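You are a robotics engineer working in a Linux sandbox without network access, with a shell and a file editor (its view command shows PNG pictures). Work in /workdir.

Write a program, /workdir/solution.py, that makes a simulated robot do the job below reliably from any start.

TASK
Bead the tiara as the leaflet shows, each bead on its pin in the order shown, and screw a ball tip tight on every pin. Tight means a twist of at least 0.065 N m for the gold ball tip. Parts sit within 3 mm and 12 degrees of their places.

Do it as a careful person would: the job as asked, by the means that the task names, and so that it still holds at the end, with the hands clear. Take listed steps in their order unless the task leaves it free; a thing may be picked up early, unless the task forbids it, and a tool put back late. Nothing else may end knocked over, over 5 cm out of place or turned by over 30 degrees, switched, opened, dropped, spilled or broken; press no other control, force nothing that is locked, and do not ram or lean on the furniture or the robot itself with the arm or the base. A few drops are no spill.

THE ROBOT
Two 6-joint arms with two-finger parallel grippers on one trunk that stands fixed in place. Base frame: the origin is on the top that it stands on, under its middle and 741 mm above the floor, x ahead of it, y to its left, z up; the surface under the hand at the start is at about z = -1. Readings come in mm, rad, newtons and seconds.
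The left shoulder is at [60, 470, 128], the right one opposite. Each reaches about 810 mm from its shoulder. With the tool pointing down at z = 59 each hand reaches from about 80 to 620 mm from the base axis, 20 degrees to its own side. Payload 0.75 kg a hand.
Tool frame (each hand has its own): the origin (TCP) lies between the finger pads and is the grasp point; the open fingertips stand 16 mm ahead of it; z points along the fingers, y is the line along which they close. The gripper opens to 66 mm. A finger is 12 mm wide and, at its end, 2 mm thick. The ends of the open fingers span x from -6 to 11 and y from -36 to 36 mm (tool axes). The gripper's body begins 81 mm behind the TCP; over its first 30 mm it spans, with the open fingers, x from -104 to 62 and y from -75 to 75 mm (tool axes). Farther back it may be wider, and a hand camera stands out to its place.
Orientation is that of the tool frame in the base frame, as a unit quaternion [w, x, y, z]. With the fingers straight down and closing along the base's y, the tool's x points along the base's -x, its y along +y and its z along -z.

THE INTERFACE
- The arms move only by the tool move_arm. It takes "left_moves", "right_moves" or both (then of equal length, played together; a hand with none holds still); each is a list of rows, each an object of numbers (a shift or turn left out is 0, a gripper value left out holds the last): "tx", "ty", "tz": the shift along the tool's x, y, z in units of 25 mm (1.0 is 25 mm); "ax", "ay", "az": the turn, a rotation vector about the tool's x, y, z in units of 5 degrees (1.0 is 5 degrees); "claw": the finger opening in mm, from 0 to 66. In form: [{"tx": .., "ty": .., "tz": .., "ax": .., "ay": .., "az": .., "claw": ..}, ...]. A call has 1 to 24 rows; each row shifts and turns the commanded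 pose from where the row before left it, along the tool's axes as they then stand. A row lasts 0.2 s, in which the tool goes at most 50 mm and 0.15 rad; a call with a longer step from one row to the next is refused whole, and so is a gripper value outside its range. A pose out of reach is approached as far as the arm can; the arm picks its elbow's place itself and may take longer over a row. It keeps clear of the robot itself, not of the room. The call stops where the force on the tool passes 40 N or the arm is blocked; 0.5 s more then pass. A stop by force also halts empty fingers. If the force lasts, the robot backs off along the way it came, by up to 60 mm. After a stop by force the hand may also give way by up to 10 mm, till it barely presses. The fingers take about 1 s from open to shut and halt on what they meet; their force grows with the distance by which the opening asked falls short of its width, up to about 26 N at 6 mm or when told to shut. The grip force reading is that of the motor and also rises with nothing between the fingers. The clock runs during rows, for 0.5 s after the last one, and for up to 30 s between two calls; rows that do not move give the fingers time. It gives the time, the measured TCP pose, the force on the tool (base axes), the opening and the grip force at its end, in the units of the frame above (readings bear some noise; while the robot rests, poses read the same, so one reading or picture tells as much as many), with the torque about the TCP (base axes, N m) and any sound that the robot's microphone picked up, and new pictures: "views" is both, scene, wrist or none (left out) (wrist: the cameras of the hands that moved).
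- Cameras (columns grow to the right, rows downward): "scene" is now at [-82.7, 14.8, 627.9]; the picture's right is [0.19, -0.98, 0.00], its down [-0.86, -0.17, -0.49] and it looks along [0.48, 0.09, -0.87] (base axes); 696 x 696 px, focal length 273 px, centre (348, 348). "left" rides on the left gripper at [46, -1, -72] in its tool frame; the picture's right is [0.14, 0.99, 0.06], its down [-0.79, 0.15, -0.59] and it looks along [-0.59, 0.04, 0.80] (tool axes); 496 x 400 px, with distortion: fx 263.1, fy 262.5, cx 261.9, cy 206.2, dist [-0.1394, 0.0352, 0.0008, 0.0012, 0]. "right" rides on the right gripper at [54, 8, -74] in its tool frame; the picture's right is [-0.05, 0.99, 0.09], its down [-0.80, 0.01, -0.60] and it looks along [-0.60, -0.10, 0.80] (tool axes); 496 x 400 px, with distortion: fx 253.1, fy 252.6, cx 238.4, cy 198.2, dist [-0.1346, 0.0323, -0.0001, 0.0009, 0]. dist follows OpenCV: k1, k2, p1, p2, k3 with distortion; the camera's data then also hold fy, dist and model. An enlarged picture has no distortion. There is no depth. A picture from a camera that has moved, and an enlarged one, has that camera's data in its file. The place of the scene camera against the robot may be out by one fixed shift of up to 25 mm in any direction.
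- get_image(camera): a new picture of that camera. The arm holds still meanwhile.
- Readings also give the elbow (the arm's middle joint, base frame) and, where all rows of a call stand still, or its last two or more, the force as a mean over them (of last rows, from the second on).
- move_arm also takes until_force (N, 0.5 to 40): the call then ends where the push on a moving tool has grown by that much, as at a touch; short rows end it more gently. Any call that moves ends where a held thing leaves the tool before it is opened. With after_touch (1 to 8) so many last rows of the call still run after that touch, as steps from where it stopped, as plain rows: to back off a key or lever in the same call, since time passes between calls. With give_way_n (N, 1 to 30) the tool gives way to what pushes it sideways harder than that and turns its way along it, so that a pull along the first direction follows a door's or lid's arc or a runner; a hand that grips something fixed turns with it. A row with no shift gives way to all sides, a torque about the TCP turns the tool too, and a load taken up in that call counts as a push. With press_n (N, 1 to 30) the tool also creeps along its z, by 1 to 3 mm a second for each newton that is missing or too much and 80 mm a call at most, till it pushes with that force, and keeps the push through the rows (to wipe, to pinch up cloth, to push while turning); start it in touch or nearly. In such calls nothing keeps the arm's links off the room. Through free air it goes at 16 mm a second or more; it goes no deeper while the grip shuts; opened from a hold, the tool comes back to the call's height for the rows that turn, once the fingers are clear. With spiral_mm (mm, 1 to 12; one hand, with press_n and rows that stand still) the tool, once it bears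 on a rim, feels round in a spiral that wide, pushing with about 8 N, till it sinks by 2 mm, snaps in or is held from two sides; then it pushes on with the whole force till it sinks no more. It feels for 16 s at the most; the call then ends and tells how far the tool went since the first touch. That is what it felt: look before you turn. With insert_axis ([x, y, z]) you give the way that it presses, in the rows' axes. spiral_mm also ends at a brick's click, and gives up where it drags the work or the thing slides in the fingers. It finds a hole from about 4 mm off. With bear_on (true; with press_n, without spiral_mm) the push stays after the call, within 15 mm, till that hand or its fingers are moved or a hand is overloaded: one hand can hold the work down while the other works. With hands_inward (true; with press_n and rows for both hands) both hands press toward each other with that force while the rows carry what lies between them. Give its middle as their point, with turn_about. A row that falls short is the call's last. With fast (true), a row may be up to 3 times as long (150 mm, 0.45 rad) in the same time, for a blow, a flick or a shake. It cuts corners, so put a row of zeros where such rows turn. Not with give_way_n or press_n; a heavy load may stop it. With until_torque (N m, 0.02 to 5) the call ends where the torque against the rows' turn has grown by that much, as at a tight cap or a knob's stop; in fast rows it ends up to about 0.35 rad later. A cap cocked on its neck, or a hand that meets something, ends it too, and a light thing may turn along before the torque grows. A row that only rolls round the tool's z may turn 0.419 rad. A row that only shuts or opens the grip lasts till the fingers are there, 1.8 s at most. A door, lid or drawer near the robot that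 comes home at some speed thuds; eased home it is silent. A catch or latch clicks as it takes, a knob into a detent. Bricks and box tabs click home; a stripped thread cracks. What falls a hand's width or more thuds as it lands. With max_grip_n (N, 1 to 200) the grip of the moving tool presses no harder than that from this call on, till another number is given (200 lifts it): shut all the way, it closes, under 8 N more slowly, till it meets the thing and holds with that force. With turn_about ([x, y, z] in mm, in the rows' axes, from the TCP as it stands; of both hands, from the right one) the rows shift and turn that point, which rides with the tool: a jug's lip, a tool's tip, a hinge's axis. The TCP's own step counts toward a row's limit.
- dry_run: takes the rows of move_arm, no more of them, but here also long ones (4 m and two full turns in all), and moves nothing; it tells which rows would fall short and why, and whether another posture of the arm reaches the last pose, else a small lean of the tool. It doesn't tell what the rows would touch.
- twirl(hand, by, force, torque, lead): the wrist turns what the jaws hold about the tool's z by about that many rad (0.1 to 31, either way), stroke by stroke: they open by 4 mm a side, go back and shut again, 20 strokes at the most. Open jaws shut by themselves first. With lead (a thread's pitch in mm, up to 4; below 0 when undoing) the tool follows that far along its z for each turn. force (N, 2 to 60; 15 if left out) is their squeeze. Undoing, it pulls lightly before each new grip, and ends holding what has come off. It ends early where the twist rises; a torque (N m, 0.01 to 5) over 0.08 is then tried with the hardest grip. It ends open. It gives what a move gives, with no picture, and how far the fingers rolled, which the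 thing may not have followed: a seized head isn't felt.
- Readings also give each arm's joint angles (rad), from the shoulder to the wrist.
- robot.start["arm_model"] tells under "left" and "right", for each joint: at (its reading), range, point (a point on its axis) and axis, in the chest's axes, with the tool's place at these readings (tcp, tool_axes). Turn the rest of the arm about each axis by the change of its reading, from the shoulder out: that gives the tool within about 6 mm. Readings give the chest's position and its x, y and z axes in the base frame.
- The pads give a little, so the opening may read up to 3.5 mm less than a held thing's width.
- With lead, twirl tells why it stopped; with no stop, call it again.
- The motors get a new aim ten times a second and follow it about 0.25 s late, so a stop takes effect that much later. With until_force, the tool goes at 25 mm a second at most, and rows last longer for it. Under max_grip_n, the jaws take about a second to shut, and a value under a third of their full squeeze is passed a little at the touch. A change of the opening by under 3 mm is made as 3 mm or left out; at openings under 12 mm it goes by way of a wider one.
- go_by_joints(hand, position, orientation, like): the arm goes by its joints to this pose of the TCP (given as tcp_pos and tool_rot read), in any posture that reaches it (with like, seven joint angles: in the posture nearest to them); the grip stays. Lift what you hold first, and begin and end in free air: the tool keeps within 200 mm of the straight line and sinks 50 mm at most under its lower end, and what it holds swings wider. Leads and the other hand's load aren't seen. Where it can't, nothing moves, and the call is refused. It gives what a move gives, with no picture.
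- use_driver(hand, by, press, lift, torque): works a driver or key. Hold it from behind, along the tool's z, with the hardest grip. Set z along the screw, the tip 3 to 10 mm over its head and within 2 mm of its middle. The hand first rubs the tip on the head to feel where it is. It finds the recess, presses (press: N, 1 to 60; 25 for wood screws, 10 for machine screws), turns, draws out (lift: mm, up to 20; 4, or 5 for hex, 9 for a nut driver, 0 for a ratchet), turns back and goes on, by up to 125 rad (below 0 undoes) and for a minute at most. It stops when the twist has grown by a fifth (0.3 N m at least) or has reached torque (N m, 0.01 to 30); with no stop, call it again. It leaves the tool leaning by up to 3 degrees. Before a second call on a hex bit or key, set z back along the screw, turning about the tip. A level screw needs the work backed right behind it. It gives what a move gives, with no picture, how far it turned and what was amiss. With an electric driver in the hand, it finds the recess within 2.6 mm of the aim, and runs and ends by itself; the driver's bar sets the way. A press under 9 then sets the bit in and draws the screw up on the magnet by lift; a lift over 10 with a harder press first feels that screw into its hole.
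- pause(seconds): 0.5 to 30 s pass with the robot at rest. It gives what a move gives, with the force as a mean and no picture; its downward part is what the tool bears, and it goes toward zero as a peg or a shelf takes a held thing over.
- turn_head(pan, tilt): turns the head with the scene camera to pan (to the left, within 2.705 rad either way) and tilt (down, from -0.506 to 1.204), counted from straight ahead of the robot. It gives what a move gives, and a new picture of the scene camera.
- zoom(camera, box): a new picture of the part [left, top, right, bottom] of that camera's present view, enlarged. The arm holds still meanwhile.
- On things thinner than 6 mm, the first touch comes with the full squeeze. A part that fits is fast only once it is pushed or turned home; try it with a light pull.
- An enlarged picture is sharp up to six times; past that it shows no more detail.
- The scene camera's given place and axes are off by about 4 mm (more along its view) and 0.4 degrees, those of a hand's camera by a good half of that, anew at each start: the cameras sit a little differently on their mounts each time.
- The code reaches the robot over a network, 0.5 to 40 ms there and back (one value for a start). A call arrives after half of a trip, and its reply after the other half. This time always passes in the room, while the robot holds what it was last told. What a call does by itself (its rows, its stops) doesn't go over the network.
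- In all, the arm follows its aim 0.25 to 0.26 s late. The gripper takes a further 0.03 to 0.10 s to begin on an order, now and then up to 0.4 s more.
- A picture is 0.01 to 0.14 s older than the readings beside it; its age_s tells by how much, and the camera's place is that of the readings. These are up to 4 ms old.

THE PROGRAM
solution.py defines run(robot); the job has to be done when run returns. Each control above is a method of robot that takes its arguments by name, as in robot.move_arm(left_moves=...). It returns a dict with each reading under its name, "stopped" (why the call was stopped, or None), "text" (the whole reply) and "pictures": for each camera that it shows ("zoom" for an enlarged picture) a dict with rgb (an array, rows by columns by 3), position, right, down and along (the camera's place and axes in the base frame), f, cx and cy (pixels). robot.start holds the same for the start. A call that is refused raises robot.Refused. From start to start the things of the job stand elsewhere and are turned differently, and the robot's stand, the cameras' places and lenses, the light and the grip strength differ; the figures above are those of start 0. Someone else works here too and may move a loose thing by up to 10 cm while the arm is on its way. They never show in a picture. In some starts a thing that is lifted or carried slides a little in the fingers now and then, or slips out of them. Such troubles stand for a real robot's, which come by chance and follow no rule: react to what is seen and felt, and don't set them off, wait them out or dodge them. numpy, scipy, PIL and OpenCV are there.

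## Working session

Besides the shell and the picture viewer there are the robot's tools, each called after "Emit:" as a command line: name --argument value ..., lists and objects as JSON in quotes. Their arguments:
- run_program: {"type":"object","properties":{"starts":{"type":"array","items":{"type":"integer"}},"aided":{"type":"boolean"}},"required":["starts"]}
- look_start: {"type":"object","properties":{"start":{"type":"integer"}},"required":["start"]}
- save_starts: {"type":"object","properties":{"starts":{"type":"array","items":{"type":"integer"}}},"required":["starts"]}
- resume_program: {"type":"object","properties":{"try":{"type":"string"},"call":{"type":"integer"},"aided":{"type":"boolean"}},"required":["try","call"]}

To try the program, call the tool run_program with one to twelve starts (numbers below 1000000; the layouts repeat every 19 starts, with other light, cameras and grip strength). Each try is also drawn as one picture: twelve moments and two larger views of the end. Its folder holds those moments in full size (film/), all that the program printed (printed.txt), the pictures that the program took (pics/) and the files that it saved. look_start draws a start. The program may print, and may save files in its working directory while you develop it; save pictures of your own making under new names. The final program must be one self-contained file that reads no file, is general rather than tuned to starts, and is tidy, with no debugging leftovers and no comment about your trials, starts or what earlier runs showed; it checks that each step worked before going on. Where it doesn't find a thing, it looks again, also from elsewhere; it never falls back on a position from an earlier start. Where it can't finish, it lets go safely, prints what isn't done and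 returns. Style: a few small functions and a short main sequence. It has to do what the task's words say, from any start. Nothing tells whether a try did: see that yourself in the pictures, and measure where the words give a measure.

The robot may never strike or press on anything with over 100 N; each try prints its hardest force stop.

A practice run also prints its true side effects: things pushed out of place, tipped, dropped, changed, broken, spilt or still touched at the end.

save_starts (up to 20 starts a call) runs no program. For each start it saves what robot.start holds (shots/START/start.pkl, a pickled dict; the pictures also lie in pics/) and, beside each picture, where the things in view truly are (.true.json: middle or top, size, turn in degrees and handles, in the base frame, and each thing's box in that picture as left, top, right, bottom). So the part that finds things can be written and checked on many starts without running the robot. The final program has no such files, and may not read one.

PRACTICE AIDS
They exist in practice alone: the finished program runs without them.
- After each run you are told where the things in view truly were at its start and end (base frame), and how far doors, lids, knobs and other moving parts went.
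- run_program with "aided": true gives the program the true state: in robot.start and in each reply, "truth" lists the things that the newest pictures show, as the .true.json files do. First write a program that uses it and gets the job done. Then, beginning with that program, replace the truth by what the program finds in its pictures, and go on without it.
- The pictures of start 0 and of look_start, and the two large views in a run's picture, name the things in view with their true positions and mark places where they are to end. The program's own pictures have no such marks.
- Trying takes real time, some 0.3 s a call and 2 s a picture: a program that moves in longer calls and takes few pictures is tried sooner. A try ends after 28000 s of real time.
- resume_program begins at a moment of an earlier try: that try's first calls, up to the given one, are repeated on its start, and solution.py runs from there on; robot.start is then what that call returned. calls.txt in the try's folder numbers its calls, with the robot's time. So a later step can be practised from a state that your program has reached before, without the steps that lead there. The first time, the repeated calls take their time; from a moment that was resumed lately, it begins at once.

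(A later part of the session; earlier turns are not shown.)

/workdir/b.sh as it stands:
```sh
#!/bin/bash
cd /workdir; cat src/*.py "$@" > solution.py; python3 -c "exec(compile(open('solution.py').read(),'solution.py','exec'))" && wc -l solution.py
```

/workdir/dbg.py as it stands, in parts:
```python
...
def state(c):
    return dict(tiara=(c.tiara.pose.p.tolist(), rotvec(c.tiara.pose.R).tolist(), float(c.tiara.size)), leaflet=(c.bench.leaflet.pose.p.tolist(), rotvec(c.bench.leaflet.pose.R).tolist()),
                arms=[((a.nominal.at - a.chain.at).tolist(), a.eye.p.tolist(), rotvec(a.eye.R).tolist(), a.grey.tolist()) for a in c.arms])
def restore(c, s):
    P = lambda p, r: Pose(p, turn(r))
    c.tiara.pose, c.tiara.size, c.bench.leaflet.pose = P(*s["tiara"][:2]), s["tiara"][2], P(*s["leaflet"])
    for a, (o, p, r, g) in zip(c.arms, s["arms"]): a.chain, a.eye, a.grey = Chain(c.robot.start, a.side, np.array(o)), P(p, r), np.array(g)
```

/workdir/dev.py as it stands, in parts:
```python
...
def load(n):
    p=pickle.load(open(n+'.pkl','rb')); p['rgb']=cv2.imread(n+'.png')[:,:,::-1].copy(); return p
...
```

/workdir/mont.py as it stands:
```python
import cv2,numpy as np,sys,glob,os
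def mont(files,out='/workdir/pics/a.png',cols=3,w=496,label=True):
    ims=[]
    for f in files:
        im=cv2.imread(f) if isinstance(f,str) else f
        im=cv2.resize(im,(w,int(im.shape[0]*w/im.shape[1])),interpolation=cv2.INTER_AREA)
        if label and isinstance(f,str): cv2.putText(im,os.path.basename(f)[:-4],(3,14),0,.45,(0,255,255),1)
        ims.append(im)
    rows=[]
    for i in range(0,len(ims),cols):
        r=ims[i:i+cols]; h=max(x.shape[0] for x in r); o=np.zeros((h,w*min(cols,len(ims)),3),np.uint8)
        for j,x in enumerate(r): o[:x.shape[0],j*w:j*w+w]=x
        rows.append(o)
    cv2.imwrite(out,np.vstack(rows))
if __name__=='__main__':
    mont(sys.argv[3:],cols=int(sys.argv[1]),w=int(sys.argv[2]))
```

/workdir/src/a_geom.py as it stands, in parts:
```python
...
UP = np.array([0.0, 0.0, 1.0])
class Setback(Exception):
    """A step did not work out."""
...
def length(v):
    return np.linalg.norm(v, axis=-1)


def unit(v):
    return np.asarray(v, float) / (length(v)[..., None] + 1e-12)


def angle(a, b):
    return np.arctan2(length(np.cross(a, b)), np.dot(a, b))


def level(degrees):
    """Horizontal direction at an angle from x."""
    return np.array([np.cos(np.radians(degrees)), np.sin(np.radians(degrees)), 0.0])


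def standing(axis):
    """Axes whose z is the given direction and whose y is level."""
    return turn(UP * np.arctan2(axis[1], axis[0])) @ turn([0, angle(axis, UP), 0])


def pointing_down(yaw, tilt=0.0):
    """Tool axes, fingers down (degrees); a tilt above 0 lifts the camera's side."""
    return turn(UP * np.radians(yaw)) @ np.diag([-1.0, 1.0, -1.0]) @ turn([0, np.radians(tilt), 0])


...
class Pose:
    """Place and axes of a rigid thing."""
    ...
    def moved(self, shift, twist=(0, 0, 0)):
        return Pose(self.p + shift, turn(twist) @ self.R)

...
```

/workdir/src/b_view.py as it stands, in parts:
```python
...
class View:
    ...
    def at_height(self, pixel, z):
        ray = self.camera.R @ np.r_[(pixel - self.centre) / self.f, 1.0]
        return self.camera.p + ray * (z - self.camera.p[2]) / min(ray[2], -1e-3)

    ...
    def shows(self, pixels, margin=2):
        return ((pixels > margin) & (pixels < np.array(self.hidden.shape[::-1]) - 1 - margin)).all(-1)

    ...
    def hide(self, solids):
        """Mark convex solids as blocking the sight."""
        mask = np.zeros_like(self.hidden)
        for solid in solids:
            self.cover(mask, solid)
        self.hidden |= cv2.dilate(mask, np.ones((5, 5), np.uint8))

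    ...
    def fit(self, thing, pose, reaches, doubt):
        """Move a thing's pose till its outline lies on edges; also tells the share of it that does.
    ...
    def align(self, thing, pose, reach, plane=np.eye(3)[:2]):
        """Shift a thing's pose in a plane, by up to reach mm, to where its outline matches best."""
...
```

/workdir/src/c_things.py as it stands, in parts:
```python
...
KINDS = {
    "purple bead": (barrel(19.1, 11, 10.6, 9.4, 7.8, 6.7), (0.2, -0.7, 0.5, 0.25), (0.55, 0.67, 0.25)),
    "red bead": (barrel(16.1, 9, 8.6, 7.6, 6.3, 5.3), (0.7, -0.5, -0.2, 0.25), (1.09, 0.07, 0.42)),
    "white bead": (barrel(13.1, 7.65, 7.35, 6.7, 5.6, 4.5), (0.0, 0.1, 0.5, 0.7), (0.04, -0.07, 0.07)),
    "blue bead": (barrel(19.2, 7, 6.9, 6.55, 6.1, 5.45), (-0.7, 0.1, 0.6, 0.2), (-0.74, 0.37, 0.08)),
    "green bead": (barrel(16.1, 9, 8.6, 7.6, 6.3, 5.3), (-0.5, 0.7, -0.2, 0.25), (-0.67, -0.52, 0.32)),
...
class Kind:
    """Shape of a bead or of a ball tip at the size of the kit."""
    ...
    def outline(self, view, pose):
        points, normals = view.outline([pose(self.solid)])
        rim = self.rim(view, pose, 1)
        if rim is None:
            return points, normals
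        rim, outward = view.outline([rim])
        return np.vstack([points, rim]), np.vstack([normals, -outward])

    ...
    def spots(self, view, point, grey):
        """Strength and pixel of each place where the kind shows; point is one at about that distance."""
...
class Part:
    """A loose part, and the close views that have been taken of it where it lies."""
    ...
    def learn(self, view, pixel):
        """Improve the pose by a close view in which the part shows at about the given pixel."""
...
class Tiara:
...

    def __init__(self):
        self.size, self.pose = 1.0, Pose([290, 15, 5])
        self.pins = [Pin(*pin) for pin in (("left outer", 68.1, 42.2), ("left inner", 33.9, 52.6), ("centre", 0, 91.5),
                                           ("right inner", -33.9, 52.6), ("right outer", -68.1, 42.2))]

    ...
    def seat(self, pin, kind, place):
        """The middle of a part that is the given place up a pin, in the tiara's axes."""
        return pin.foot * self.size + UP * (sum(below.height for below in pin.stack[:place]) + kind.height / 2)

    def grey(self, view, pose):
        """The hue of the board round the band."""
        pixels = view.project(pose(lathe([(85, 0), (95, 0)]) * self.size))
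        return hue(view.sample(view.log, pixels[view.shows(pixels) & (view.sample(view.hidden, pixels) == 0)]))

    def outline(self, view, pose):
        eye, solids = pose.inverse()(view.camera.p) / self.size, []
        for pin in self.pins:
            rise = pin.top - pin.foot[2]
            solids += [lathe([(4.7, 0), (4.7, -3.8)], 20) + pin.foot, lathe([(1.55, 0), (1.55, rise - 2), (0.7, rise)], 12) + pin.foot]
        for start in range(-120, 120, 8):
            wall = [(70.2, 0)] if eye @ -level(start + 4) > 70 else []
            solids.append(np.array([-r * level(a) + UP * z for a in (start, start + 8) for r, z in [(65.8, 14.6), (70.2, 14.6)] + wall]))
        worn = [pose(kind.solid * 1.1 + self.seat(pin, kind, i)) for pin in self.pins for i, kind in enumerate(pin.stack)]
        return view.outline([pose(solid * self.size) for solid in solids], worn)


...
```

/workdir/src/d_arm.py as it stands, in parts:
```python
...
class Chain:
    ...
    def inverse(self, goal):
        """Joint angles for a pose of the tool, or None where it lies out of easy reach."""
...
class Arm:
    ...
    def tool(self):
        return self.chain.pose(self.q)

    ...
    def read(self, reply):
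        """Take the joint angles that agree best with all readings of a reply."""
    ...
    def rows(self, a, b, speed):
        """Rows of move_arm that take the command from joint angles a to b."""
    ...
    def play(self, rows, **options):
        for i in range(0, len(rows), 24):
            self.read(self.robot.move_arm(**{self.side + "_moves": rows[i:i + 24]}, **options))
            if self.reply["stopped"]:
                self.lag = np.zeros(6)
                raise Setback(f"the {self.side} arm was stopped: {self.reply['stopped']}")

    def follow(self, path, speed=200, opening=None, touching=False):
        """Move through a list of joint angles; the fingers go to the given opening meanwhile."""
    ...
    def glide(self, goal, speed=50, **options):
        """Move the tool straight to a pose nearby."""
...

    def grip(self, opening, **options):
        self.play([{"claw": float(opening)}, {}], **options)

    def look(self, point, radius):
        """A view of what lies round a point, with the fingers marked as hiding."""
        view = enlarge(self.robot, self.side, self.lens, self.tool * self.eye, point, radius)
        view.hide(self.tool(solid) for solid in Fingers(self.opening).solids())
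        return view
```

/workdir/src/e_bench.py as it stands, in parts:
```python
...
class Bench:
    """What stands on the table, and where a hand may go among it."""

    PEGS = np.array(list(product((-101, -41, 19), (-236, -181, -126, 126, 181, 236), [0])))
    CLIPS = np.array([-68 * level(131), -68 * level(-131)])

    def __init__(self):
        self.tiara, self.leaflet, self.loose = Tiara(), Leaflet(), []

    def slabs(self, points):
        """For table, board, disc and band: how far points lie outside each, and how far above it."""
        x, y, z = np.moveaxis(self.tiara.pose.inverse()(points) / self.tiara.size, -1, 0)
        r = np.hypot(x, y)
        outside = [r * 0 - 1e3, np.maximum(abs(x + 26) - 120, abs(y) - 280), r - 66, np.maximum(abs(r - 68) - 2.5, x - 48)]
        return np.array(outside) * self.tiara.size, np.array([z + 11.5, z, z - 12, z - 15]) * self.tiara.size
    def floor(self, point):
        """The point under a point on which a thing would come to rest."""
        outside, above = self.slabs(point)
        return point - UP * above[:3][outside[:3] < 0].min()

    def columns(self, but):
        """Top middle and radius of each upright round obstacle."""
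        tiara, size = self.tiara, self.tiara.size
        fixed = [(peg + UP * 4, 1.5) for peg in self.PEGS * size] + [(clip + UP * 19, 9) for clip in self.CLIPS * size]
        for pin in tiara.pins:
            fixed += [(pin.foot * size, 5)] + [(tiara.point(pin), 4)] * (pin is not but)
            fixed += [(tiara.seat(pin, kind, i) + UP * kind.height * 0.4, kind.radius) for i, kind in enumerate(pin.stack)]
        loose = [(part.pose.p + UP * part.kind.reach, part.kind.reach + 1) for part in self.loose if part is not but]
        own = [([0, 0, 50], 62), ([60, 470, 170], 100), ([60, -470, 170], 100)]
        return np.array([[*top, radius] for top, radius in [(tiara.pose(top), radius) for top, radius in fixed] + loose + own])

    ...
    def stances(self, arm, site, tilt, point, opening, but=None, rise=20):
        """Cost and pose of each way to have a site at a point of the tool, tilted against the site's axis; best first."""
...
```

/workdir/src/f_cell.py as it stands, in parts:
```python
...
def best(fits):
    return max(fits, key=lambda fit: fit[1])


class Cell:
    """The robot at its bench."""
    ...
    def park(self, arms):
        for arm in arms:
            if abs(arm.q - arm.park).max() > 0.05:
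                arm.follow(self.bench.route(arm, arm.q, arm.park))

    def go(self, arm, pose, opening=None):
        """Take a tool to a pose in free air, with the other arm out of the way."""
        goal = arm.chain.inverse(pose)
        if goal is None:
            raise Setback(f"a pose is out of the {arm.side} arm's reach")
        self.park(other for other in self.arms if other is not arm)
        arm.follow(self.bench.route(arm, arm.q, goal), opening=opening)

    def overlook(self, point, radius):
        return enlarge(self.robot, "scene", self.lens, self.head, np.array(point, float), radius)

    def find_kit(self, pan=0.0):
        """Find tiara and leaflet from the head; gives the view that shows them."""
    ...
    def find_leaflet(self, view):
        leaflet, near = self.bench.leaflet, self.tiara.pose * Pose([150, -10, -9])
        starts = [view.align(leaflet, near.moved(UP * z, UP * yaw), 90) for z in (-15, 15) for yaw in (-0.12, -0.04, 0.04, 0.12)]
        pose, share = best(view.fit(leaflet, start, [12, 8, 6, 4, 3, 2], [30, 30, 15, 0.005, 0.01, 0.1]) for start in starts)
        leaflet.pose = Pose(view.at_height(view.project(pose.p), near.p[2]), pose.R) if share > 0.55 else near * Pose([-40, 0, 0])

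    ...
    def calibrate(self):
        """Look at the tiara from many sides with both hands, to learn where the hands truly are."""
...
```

Emit:
run_program --starts '[2]'

```text
start 2: the program ran to its end; ended at 149 s after 55 calls; force stops 0; side effects: none; picture: runs/016_start2/film.png
truly, at the start (base frame, mm): large purple bead middle [62.0, -97.0, 9.0], turned -174.0 degrees; white bead middle [27.0, 117.0, 6.0], turned -127.0 degrees; red bead middle [72.0, -165.0, 8.0], turned 4.0 degrees; long blue bead middle [147.0, -4.0, 18.0], turned -27.0 degrees; red bead middle [247.0, 85.0, 19.0], turned 115.0 degrees; white bead middle [349.0, 230.0, 17.0], turned 153.0 degrees; red bead middle [159.0, -296.0, 8.0], turned 158.0 degrees; white bead middle [266.0, 314.0, 6.0], turned 136.0 degrees; long blue bead middle [353.0, 148.0, 18.0], turned 43.0 degrees; long blue bead middle [218.0, -156.0, 18.0], turned 1.0 degrees; gold ball tip middle [185.0, -111.0, 18.0], turned 33.0 degrees; gold ball tip middle [89.0, 23.0, 7.0], turned -13.0 degrees; gold ball tip middle [298.0, 171.0, 18.0], turned 84.0 degrees; gold ball tip middle [341.0, -107.0, 6.0], turned 97.0 degrees; gold ball tip middle [195.0, 254.0, 18.0], turned -68.0 degrees; tiara band middle [230.0, -10.0, 57.0], turned -96.0 degrees
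truly, at the end (base frame, mm): long blue bead middle [147.0, -4.0, 18.0], turned -27.0 degrees; red bead middle [247.0, 85.0, 19.0], turned 115.0 degrees; white bead middle [349.0, 230.0, 17.0], turned 153.0 degrees; white bead middle [266.0, 314.0, 6.0], turned 136.0 degrees; long blue bead middle [353.0, 148.0, 18.0], turned 43.0 degrees; long blue bead middle [218.0, -156.0, 18.0], turned 1.0 degrees; gold ball tip middle [185.0, -111.0, 18.0], turned 33.0 degrees; gold ball tip middle [298.0, 171.0, 18.0], turned 84.0 degrees; gold ball tip middle [341.0, -107.0, 6.0], turned 97.0 degrees; gold ball tip middle [195.0, 254.0, 18.0], turned -68.0 degrees; yellow bead middle [181.0, -243.0, 17.0], turned -96.0 degrees; tiara band middle [230.0, -10.0, 57.0], turned -96.0 degrees; tiara bead board middle [221.0, -9.0, 12.0], turned -96.0 degrees
[247.95 -19.03   5.  ] [412.92 -71.42  -3.98]
l pre [-15.21   3.55   4.1 ] post [-0.01  0.01 -0.01] [-0.02  0.03  0.02] [245.76 -11.79   6.19] 1.009 [ 0.09  0.13  0.07 -2.    0.09 -3.79]
l pre [ 5.04 -1.42  5.25] post [ 0.48 -0.09 -0.04] [-0.18 -0.15  0.4 ] [244.71  -7.21   8.81] 1.001 [ 0.64 -0.17  0.56 -2.82  0.47 -3.1 ]
l pre [-0.94 -0.81  2.45] post [0.09 0.14 0.87] [ 0.29 -0.08  0.39] [245.94  -8.85  11.9 ] 0.999 [ 0.85 -0.07  0.03 -3.26  0.57 -2.81]
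l pre [-1.22  0.05  1.37] post [-0.64  0.38  0.76] [ 0.17 -0.75 -0.03] [245.18  -8.2   12.56] 1.0 [ 0.76 -0.19  0.08 -3.12  0.7  -2.96]
l pre [-1.45 -2.1   0.67] post [-0.48 -0.63  0.05] [-0.1   0.14 -0.08] [245.94  -6.65  12.91] 0.999 [ 0.43 -0.25  0.11 -2.88  0.92 -3.74]
l pre [ 1.65  0.83 -0.35] post [0.81 0.37 0.23] [ 0.07 -0.84  0.15] [245.86  -7.63  10.84] 1.001 [ 0.55 -0.14  0.23 -2.96  0.64 -3.48]
l pre [ 0.57 -0.43  0.61] post [ 0.38 -0.27  0.45] [-0.13 -0.88  0.11] [245.92  -7.65  10.6 ] 1.001 [ 0.5  -0.1   0.21 -2.89  0.66 -3.64]
l pre [ 0.85  0.02 -0.22] post [ 0.64 -0.01 -0.2 ] [-0.23 -0.21  0.19] [245.49  -7.52  10.24] 1.001 [ 0.55 -0.07  0.21 -2.89  0.69 -3.54]
r pre [ 0.46 -9.45  4.92] post [ 0.   -0.02 -0.05] [0.24 0.05 0.04] [244.78  -8.    10.16] 1.001 [ 0.73  0.72 -0.15 -0.32 -1.8   6.46]
r pre [ 0.76 -0.98  0.07] post [ 0.09 -0.34  0.04] [-0.36  0.16 -0.03] [245.13  -8.12  10.61] 1.002 [ 0.8   0.74 -0.31 -0.43 -1.66  6.34]
r pre [-1.31  0.54  1.37] post [-0.55 -0.26  0.32] [-0.5   0.8   0.03] [244.12  -8.65  11.51] 1.002 [ 0.77  0.55 -0.17 -0.28 -1.62  6.37]
r pre [ 1.51 -1.34  1.13] post [ 0.92 -0.93  0.93] [-0.03 -0.73 -0.98] [242.89  -9.01  11.1 ] 1.002 [ 0.95  0.58 -0.11 -0.31 -1.59  6.68]
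r pre [-0.41 -0.37 -0.19] post [-0.34 -0.27 -0.16] [-0.01  0.74  0.04] [242.97  -9.03  11.19] 1.002 [ 0.96  0.58 -0.12 -0.34 -1.58  6.67]
r pre [ 0.51 -0.73  0.23] post [ 0.14 -0.33  0.07] [0.   0.89 0.34] [243.53  -9.17  10.56] 1.004 [ 0.94  0.46  0.1  -0.4  -1.78  6.68]
r pre [-1.18  0.17 -0.1 ] post [-1.    0.19 -0.04] [-0.24  0.66  0.1 ] [243.54  -9.18  10.52] 1.005 [ 0.94  0.42  0.16 -0.43 -1.82  6.75]
r pre [-0.02  0.06  0.43] post [-0.02  0.04  0.34] [ 0.03  0.12 -0.03] [243.52  -9.19  10.51] 1.005 [ 0.94  0.43  0.16 -0.42 -1.82  6.75]
[20]
['an5.py', 't7.py', 'dbg.py']
```

```bash
cd /workdir; cp runs/016_start2/state.pkl pics/state2.pkl; cat >> src/f_cell.py <<'E'

    def get_ready(self):
        """Find the kit, true up hands and head on the tiara, and find the loose parts."""
        for arm in self.arms:
            arm.follow([arm.park], opening=66)
        view = self.find_kit()
        self.calibrate()
        self.true_head(view)
        self.survey()

    def true_head(self, view):
        tiara = self.tiara
        starts = [view.align(tiara, tiara.pose.moved(view.camera.axis * depth), 40) for depth in (-25, 0, 25)]
        pose, _ = best(view.fit(tiara, start, [4, 4, 3, 2, 2], [20, 20, 20, 0.003, 0.003, 0.01]) for start in starts)
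        view.camera = self.head = self.head.moved(tiara.pose.p - pose.p)
        self.find_leaflet(view)
        self.kinds = {name: Kind(name, tiara.size) for name in KINDS}

    def parts_in(self, view, point, grey, kinds):
        """Strength, pixel and likely place of each loose part that a view shows."""
        view.hide([self.bench.leaflet.pose(self.bench.leaflet.solid), *self.tiara.worn(self.tiara.pose)])
        for kind in kinds:
            for strength, pixel in kind.spots(view, point, grey):
                above = view.at_height(pixel, self.tiara.pose.p[2] + kind.radius)
                place = view.at_height(pixel, self.bench.floor(above)[2] + kind.radius)
                if self.bench.is_open(place):
                    yield strength, pixel, Part(kind, place)

    def survey(self):
        """Find the loose parts from the head."""
        self.park(self.arms)
        found = []
        for point in product((110, 360), (-280, 10, 300), [0]):
            found += self.parts_in(self.overlook(point, 165), np.array(point), self.grey, self.kinds.values())
        self.bench.loose = []
        for _, _, part in sorted(found, key=lambda seen: -seen[0]):
            if all(length(part.pose.p - other.pose.p) > 11 for other in self.bench.loose):
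                self.bench.loose.append(part)
E
python3 - <<'E'
s=open('/workdir/src/c_things.py').read()
s=s.replace('''        worn = [pose(kind.solid * 1.1 + self.seat(pin, kind, i)) for pin in self.pins for i, kind in enumerate(pin.stack)]
        return view.outline([pose(solid * self.size) for solid in solids], worn)''','''        return view.outline([pose(solid * self.size) for solid in solids], self.worn(pose))''')
s=s.replace('''    def grey(self, view, pose):''','''    def worn(self, pose):
        """Solids a little larger than the parts on the pins."""
        return [pose(kind.solid * 1.1 + self.seat(pin, kind, i)) for pin in self.pins for i, kind in enumerate(pin.stack)]

    def grey(self, view, pose):''')
open('/workdir/src/c_things.py','w').write(s)
s=open('/workdir/src/e_bench.py').read()
s=s.replace('''    def __init__(self):
        self.tiara, self.leaflet''','''    MOUNTS = np.array([[0, 0, 50, 60], [60, 470, 170, 100], [60, -470, 170, 100]])

    def __init__(self):
        self.tiara, self.leaflet''').replace("-68 * level(-131)])\n\n","-68 * level(-131)])\n")
s=s.replace('''        own = [([0, 0, 50], 62), ([60, 470, 170], 100), ([60, -470, 170], 100)]
        return np.array([[*top, radius] for top, radius in [(tiara.pose(top), radius) for top, radius in fixed] + loose + own])''','''        return np.array([[*top, radius] for top, radius in [(tiara.pose(top), radius) for top, radius in fixed] + loose] + [*self.MOUNTS])''')
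s=s.replace('''    def columns(self, but):''','''    def is_open(self, point):
        """Whether a point lies on the table and not on the robot's own mounts."""
        return point[0] > -20 and (length(self.MOUNTS[:, :2] - point[:2]) > self.MOUNTS[:, 3]).all()

    def columns(self, but):''')
open('/workdir/src/e_bench.py','w').write(s)
s=open('/workdir/src/d_arm.py').read()
s=s.replace('''    def grip(self, opening''','''    def settle(self, goal, within=0.5):
        """Glide to a pose and make up for a miss across it."""
        for _ in range(4):
            self.glide(goal)
            if length((self.tool.p - goal.p) * [1, 1, 0.4]) < within:
                break

    def rise(self, height):
        self.glide(self.tool.moved(UP * height))

    def grip(self, opening''')
open('/workdir/src/d_arm.py','w').write(s)
E
cat > src/g_pick.py <<'E'


# ---------------------------------------------------------------- picking up and setting down

HOVER = 22


def pinch(kind, tilt):
    """Where the middle of a part is to sit in the tool's axes."""
    upright = max(16.5 - kind.height / 2, 9.5) + 0.8
    return np.array([3.3 if kind.is_bead or tilt else 0.5, 0, upright if abs(tilt) <= 20 else 12])


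def span(kind):
    """The opening with which the fingers come and go."""
    return 2 * kind.radius + 9


def watch(cell, arm, part):
    """Take a close view of a loose part and learn from it."""
    view = arm.look(part.pose.p, 30)
    seen = [(length(other.pose.p - part.pose.p), pixel) for _, pixel, other in cell.parts_in(view, part.pose.p, arm.grey, [part.kind])]
    off, pixel = min(seen, key=lambda item: item[0], default=(np.inf, None))
    if off > 25:
        raise Setback(f"the {part.kind.name} is not where it was seen")
    return part.learn(view, pixel)


def inspect(cell, part):
    """Look at a part from two sides."""
    part.rays, part.votes, rays = [], 0.0, []
    arm = min(cell.arms, key=lambda arm: length(arm.chain.shoulder - part.pose.p) - 60 * (abs(arm.q - arm.park).max() > 0.05))
    ways = [(cost + abs(tilt + 15) / 15, pose) for tilt in (-30, -15, 0, 38)
            for cost, pose in cell.bench.stances(arm, Pose(part.pose.p), tilt, np.array([3.3, 0, 65]), 45, rise=0)]
    if not ways:
        raise Setback(f"the {part.kind.name} lies out of reach")
    for _ in range(2):
        ray = lambda pose: unit(part.pose.p - pose(arm.eye.p))
        _, pose = min(ways, key=lambda way: way[0] + sum(15 * max(0.8 - angle(ray(way[1]), other), 0) for other in rays))
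        cell.go(arm, pose, 45)
        watch(cell, arm, part)
        rays.append(ray(pose))


def holds(cell, arm, part, tilt):
    """Ways to take a part so that its axis has the given tilt against the tool."""
    sites = [part.pose] + [Pose(part.pose.p, standing(-part.pose.axis))] * part.kind.is_bead
    ways = [way for site in sites for way in cell.bench.stances(arm, site, tilt, pinch(part.kind, tilt), span(part.kind), part)]
    return sorted(ways, key=lambda way: way[0])


def take(cell, arm, part, pose):
    """Pick a part up with the tool at about the given pose."""
    planned, kind = part.pose, part.kind
    cell.go(arm, pose.moved(UP * HOVER), span(kind))
    watch(cell, arm, part)
    if angle(part.pose.axis, planned.axis) > 0.25 or length(part.pose.p - planned.p) > 4:
        raise Setback(f"the {kind.name} does not lie as it seemed to")
    arm.glide(pose.moved(part.pose.p - planned.p), touching=True)
    arm.grip(0, max_grip_n=GRIP)
    inside = arm.tool.inverse() * part.pose
    axis = inside.axis * [1, 0, 1] * (-1 if kind.is_bead and inside.axis[2] > 0 else 1)
    arm.held = Part(kind, inside.p * [1, 0, 1])
    arm.held.pose.R = pointing_down(0, np.degrees(np.arctan2(axis[0], -axis[2]))).T
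    cell.bench.loose.remove(part)
    arm.rise(HOVER)
    check_hold(arm)


def check_hold(arm):
    kind = arm.held.kind
    if arm.opening < 2 * kind.radius - 5:
        arm.held = None
        raise Setback(f"the {kind.name} is not in the fingers")


GRIP = 15
E
cat > x2.py <<'E'
def show(arm,tag):
    r=arm.reply; s=arm.side; print(tag,'tool',arm.tool.p,'open',arm.opening,'grip',r[s+'_grip_force'],'F',r[s+'_contact_force'],'T',r[s+'_torque'],'t',r['time'])
def run(robot):
    c=Cell(robot)
    for a in c.arms: a.follow([a.park],opening=66)
    v=c.find_kit(); restore(c,pickle.load(open('/workdir/pics/state2.pkl','rb'))); c.true_head(v); c.survey()
    print(c.bench.leaflet.pose.p)
    for p in c.bench.loose: print(p.kind.name,p.pose.p)
    for name,near,pin in(('red bead',[247,85,19],1),('ball tip',[298,171,18],0)):
        part=min((p for p in c.bench.loose if p.kind.name==name),key=lambda p:length(p.pose.p-near)); pin=c.tiara.pins[pin]
        inspect(c,part); print(part.pose.p,part.pose.axis,[p for _,p in part.rays])
        arm=c.arms[0]; t0=time.time(); w=holds(c,arm,part,0); print(len(w),w[0][0],time.time()-t0)
        take(c,arm,part,w[0][1]); print(part.pose.p,[p for _,p in part.rays]); show(arm,'taken'); print(arm.held.pose.p,arm.held.pose.axis)
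        arm.look(arm.tool(arm.held.pose.p),20)
        k=part.kind; T=c.tiara; top=T.pose(T.point(pin)); seat=T.pose(T.seat(pin,k,0))
        w=c.bench.stances(arm,Pose(seat),0,arm.held.pose.p,span(k),pin); pose=w[0][1]
        at=lambda h: pose.moved(top+UP*(k.height/2+h)-seat)
        c.go(arm,at(16)); arm.look(top,45); show(arm,'hover')
        arm.settle(at(3)); print(arm.tool.p-at(3).p); arm.look(top,25)
        for h in ((-5,-12,-21) if k.is_bead else (-2,-5,-8,-11)):
            arm.glide(at(h),touching=True); print(h,arm.tool.p-at(h).p); show(arm,'down')
        arm.look(top,25)
        if k.is_bead:
            arm.grip(span(k)); arm.held=None; pin.stack.append(k); arm.rise(45); arm.look(top,45)
    pickle.dump(state(c),open('state.pkl','wb'))
    robot.turn_head(pan=2.5,tilt=-.5)
E
./b.sh dbg.py x2.py
```

```text
943 solution.py
```

Emit:
run_program --starts '[2]'

```text
start 2: the program ran to its end; ended at 86 s after 60 calls; force stops 0; side effects: bt tip is still touched; picture: runs/017_start2/film.png
truly, at the start (base frame, mm): large purple bead middle [62.0, -97.0, 9.0], turned -174.0 degrees; white bead middle [27.0, 117.0, 6.0], turned -127.0 degrees; red bead middle [72.0, -165.0, 8.0], turned 4.0 degrees; long blue bead middle [147.0, -4.0, 18.0], turned -27.0 degrees; red bead middle [247.0, 85.0, 19.0], turned 115.0 degrees; white bead middle [349.0, 230.0, 17.0], turned 153.0 degrees; red bead middle [159.0, -296.0, 8.0], turned 158.0 degrees; white bead middle [266.0, 314.0, 6.0], turned 136.0 degrees; long blue bead middle [353.0, 148.0, 18.0], turned 43.0 degrees; long blue bead middle [218.0, -156.0, 18.0], turned 1.0 degrees; gold ball tip middle [185.0, -111.0, 18.0], turned 33.0 degrees; gold ball tip middle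 [89.0, 23.0, 7.0], turned -13.0 degrees; gold ball tip middle [298.0, 171.0, 18.0], turned 84.0 degrees; gold ball tip middle [341.0, -107.0, 6.0], turned 97.0 degrees; gold ball tip middle [195.0, 254.0, 18.0], turned -68.0 degrees; tiara band middle [230.0, -10.0, 57.0], turned -96.0 degrees
truly, at the end (base frame, mm): red bead middle [194.0, 33.0, 38.0], turned -74.0 degrees; white bead middle [349.0, 230.0, 17.0], turned 153.0 degrees; white bead middle [266.0, 314.0, 6.0], turned 136.0 degrees; long blue bead middle [355.0, 149.0, 18.0], turned 43.0 degrees; long blue bead middle [221.0, -156.0, 17.0], turned 1.0 degrees; gold ball tip middle [185.0, -111.0, 18.0], turned 33.0 degrees; gold ball tip middle [228.0, 54.0, 58.0], turned -98.0 degrees; gold ball tip middle [341.0, -107.0, 6.0], turned 97.0 degrees; gold ball tip middle [195.0, 254.0, 18.0], turned -68.0 degrees; tiara band middle [230.0, -10.0, 57.0], turned -96.0 degrees; tiara bead board middle [221.0, -9.0, 12.0], turned -96.0 degrees; yellow bead middle [181.0, -243.0, 17.0], turned -96.0 degrees; tiara leaflet middle [501.0, -75.0, 132.0], turned -97.0 degrees
.2 ]
red bead [ 155.49 -292.76    8.  ]
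red bead [  69.39 -162.3     8.  ]
ball tip [ 183.45 -109.26   17.55]
ball tip [193.1  258.18  17.55]
white bead [264.91 319.92   6.65]
blue bead [ 215.59 -154.72   17.55]
blue bead [145.27  -0.56  17.55]
ball tip [296.52 174.25  17.55]
white bead [ 23.93 120.08   6.65]
purple bead [ 58.28 -94.    10.01]
green bead [168.27 237.74  19.56]
ball tip [ 329.27 -101.94   17.55]
ball tip [85.44 26.02  5.99]
yellow bead [185.07 -41.98  18.2 ]
yellow bead [194.7   35.87  18.2 ]
yellow bead [215.27 -70.68  18.2 ]
yellow bead [229.36  57.18  18.2 ]
[244.74  87.76  19.41] [0. 0. 1.] [array([244.67,  88.17,  19.9 ]), array([246.3 ,  87.68,  22.03])]
15 3.62509161175544 0.03306174278259277
[244.57  87.79  19.37] [array([244.67,  88.17,  19.9 ]), array([246.3 ,  87.68,  22.03]), array([244.14,  87.03,  21.38])]
taken tool [243.55  89.92  51.13] open 17.3 grip 13.1 F [0.5, -1.4, -2.8] T [-0.14, -0.01, -0.03] t 32.6
[ 1.84 -0.   10.65] [ 0.  0. -1.]
hover tool [190.6   34.19 103.2 ] open 17.3 grip 12.8 F [-0.8, 2.0, 1.1] T [0.04, -0.02, 0.02] t 39.6
[-1.14  0.06  0.72]
-5 [ 1.14 -0.91  2.79]
down tool [190.98  31.72  79.9 ] open 17.3 grip 12.5 F [-0.4, -0.2, 3.6] T [0.12, 0.14, -0.04] t 45.4
-12 [ 0.17 -0.67 -0.59]
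down tool [190.01  31.97  69.53] open 17.3 grip 12.7 F [0.1, 0.9, 0.5] T [-0.01, 0.02, -0.04] t 46.5
-21 [-0.03 -0.74  1.35]
down tool [189.81  31.9   62.47] open 17.3 grip 12.7 F [-0.7, 2.1, 1.7] T [0.14, 0.03, -0.03] t 47.7
[295.41 173.61  18.9 ] [0. 0. 1.] [array([296.91, 172.39,  16.28]), array([295.77, 174.83,  16.64])]
21 2.324967344716016 0.04616999626159668
[295.46 173.67  18.93] [array([296.91, 172.39,  16.28]), array([295.77, 174.83,  16.64]), array([296.01, 173.88,  18.02])]
taken tool [294.89 174.78  51.  ] open 12.8 grip 15.2 F [0.3, -0.4, -3.3] T [-0.08, -0.06, 0.0] t 67.7
[-0.71 -0.    9.34] [-0.  0. -1.]
hover tool [226.4   56.63  88.23] open 12.8 grip 14.4 F [-1.5, 2.6, 0.4] T [-0.01, 0.01, 0.01] t 74.1
[ 1.46 -1.44  3.68]
-2 [ 0.15  0.92 -0.55]
down tool [225.13  57.48  67.44] open 12.8 grip 14.8 F [0.5, 0.9, 8.1] T [0.15, 0.02, -0.02] t 80.0
-5 [0.87 0.2  2.42]
down tool [225.85  56.77  67.42] open 12.8 grip 14.6 F [-1.6, 4.5, 7.6] T [0.16, 0.1, -0.02] t 81.1
-8 [ 0.92 -0.23  2.63]
down tool [225.9   56.34  64.63] open 12.5 grip 13.8 F [0.0, 3.0, 8.4] T [0.14, -0.01, -0.01] t 82.2
-11 [ 0.84 -0.05  4.66]
down tool [225.82  56.51  63.66] open 12.4 grip 13.5 F [-1.3, 4.9, 8.7] T [0.17, 0.04, -0.01] t 83.4
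```

```bash
cd /workdir; python3 mont.py 5 380 runs/017_start2/v*_l.png; cut -c1-260 runs/017_start2/calls.txt | tail -32
```

```text
29 44.3 s zoom
30 45.4 s move_arm
31 46.5 s move_arm
32 47.7 s move_arm
33 47.7 s zoom
34 49.2 s move_arm
35 51.5 s move_arm
36 51.5 s zoom
37 55.1 s move_arm
38 55.1 s zoom
39 59.2 s move_arm
40 59.3 s zoom
41 62.9 s move_arm
42 62.9 s zoom
43 64.6 s move_arm
44 66.1 s move_arm
45 67.7 s move_arm
46 67.7 s zoom
47 73.2 s move_arm
48 74.1 s move_arm
49 74.2 s zoom
50 75.5 s move_arm
51 76.6 s move_arm
52 77.7 s move_arm
53 78.8 s move_arm
54 78.9 s zoom
55 80.0 s move_arm
56 81.1 s move_arm
57 82.2 s move_arm
58 83.4 s move_arm
59 83.4 s zoom
60 86.1 s turn_head
```

View /workdir/pics/a.png

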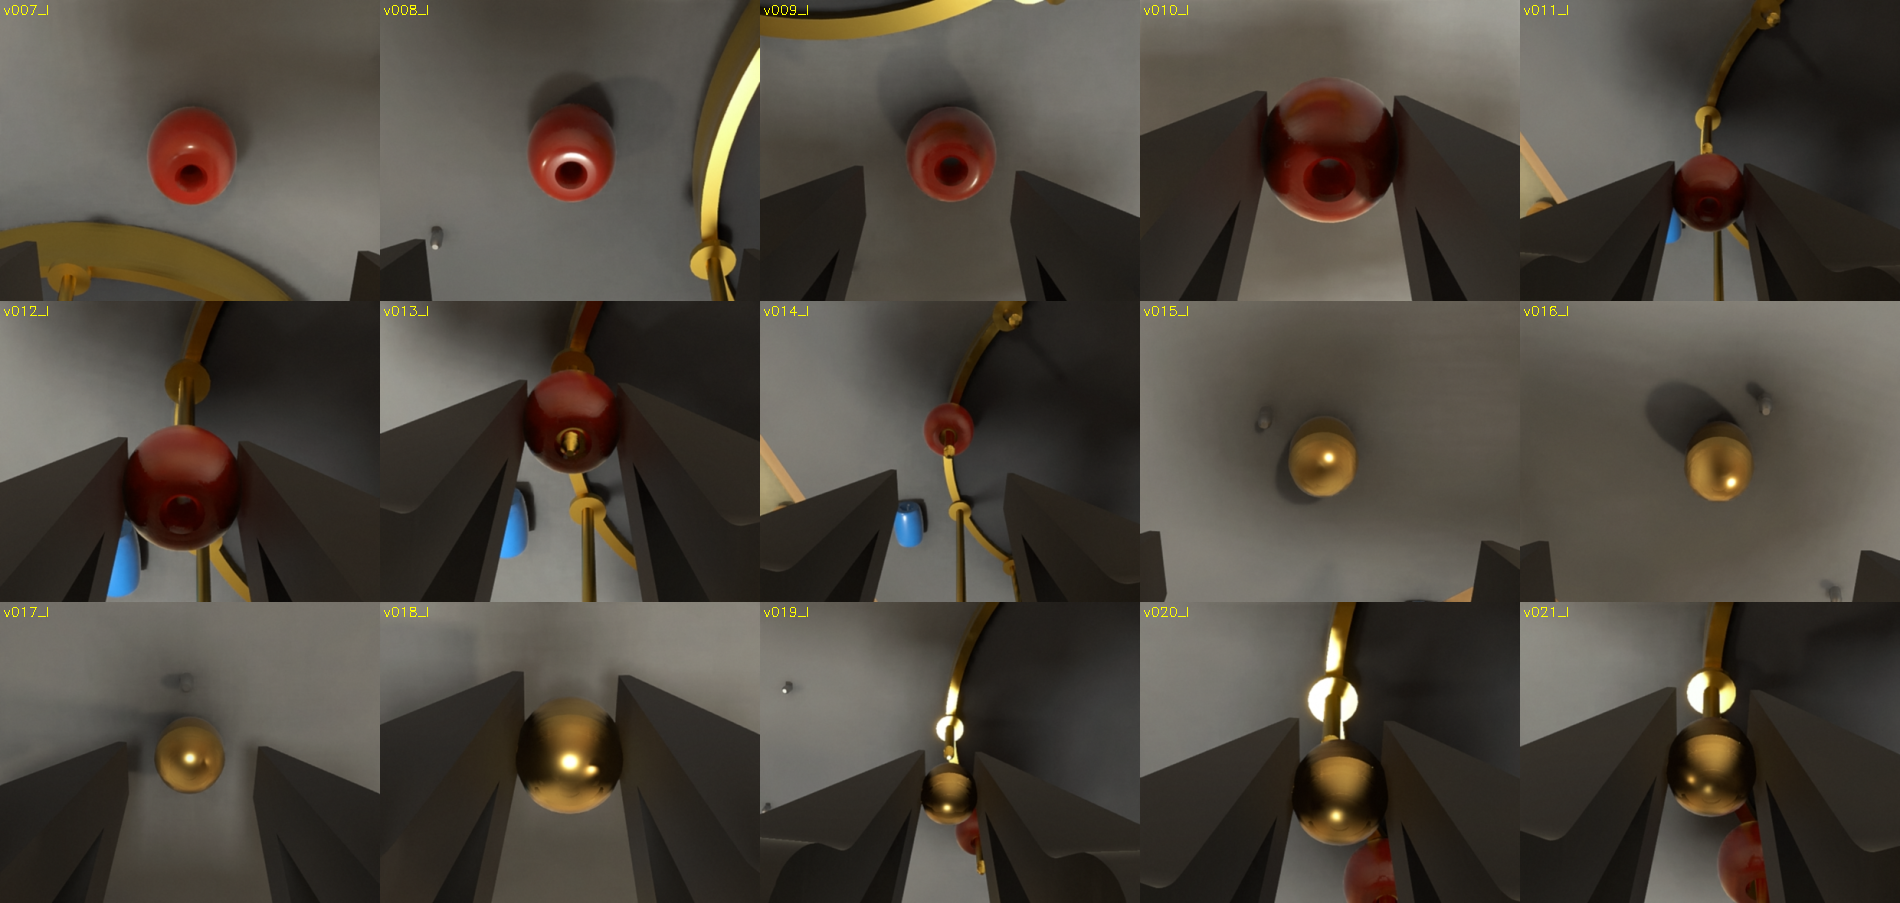

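```bash
cd /workdir; cat > x3.py <<'E'
def run(robot):
    pickle.dump(robot.start,open('start.pkl','wb'))
    c=Cell(robot); LOG=[]; rng=np.random.default_rng(0)
    for a in c.arms: a.follow([a.park],opening=66)
    for a,p in ((c.arms[0],[230,55,150]),(c.arms[1],[300,0,150]),(c.arms[1],[200,-250,120])):
        a.follow([a.nominal.inverse(Pose(p,pointing_down(20)))]); aim=a.q.copy()
        def mv(d,speed,tag,still=1):
            nonlocal aim
            q0=a.q; a.play(a.rows(aim+a.lag,aim+d+a.lag,speed)+[{}]*still); aim=aim+d; LOG.append((tag,a.side,p,aim.copy(),q0,a.q.copy(),a.reply[a.side+'_contact_force']))
        for step,n in((.004,12),(-.004,12),(.01,5),(-.01,5),(.03,2),(-.03,2)):
            for i in range(n): mv(np.ones(6)*step*[1,1,1,1,1,1],50,step)
        mv(np.zeros(6),50,'wait',10)
        for i in range(14): mv(rng.normal(0,.025,6),50,'rnd')
        a.follow([a.park])
    pickle.dump(LOG,open('log.pkl','wb'))
    robot.turn_head(pan=2.5,tilt=-.5)
E
./b.sh dbg.py x3.py
```

```text
933 solution.py
```

Emit:
run_program --starts '[2]'

```text
start 2: the program ran to its end; ended at 200 s after 168 calls; force stops 0; side effects: none; picture: runs/018_start2/film.png
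truly, at the start (base frame, mm): large purple bead middle [62.0, -97.0, 9.0], turned -174.0 degrees; white bead middle [27.0, 117.0, 6.0], turned -127.0 degrees; red bead middle [72.0, -165.0, 8.0], turned 4.0 degrees; long blue bead middle [147.0, -4.0, 18.0], turned -27.0 degrees; red bead middle [247.0, 85.0, 19.0], turned 115.0 degrees; white bead middle [349.0, 230.0, 17.0], turned 153.0 degrees; red bead middle [159.0, -296.0, 8.0], turned 158.0 degrees; white bead middle [266.0, 314.0, 6.0], turned 136.0 degrees; long blue bead middle [353.0, 148.0, 18.0], turned 43.0 degrees; long blue bead middle [218.0, -156.0, 18.0], turned 1.0 degrees; gold ball tip middle [185.0, -111.0, 18.0], turned 33.0 degrees; gold ball tip middle [89.0, 23.0, 7.0], turned -13.0 degrees; gold ball tip middle [298.0, 171.0, 18.0], turned 84.0 degrees; gold ball tip middle [341.0, -107.0, 6.0], turned 97.0 degrees; gold ball tip middle [195.0, 254.0, 18.0], turned -68.0 degrees; tiara band middle [230.0, -10.0, 57.0], turned -96.0 degrees
truly, at the end (base frame, mm): red bead middle [247.0, 85.0, 19.0], turned 115.0 degrees; white bead middle [349.0, 230.0, 17.0], turned 153.0 degrees; white bead middle [266.0, 314.0, 6.0], turned 136.0 degrees; long blue bead middle [353.0, 148.0, 18.0], turned 43.0 degrees; long blue bead middle [218.0, -156.0, 18.0], turned 1.0 degrees; gold ball tip middle [185.0, -111.0, 18.0], turned 33.0 degrees; gold ball tip middle [298.0, 171.0, 18.0], turned 84.0 degrees; gold ball tip middle [341.0, -107.0, 6.0], turned 97.0 degrees; gold ball tip middle [195.0, 254.0, 18.0], turned -68.0 degrees; yellow bead middle [181.0, -243.0, 17.0], turned -96.0 degrees; tiara band middle [230.0, -10.0, 57.0], turned -96.0 degrees
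```

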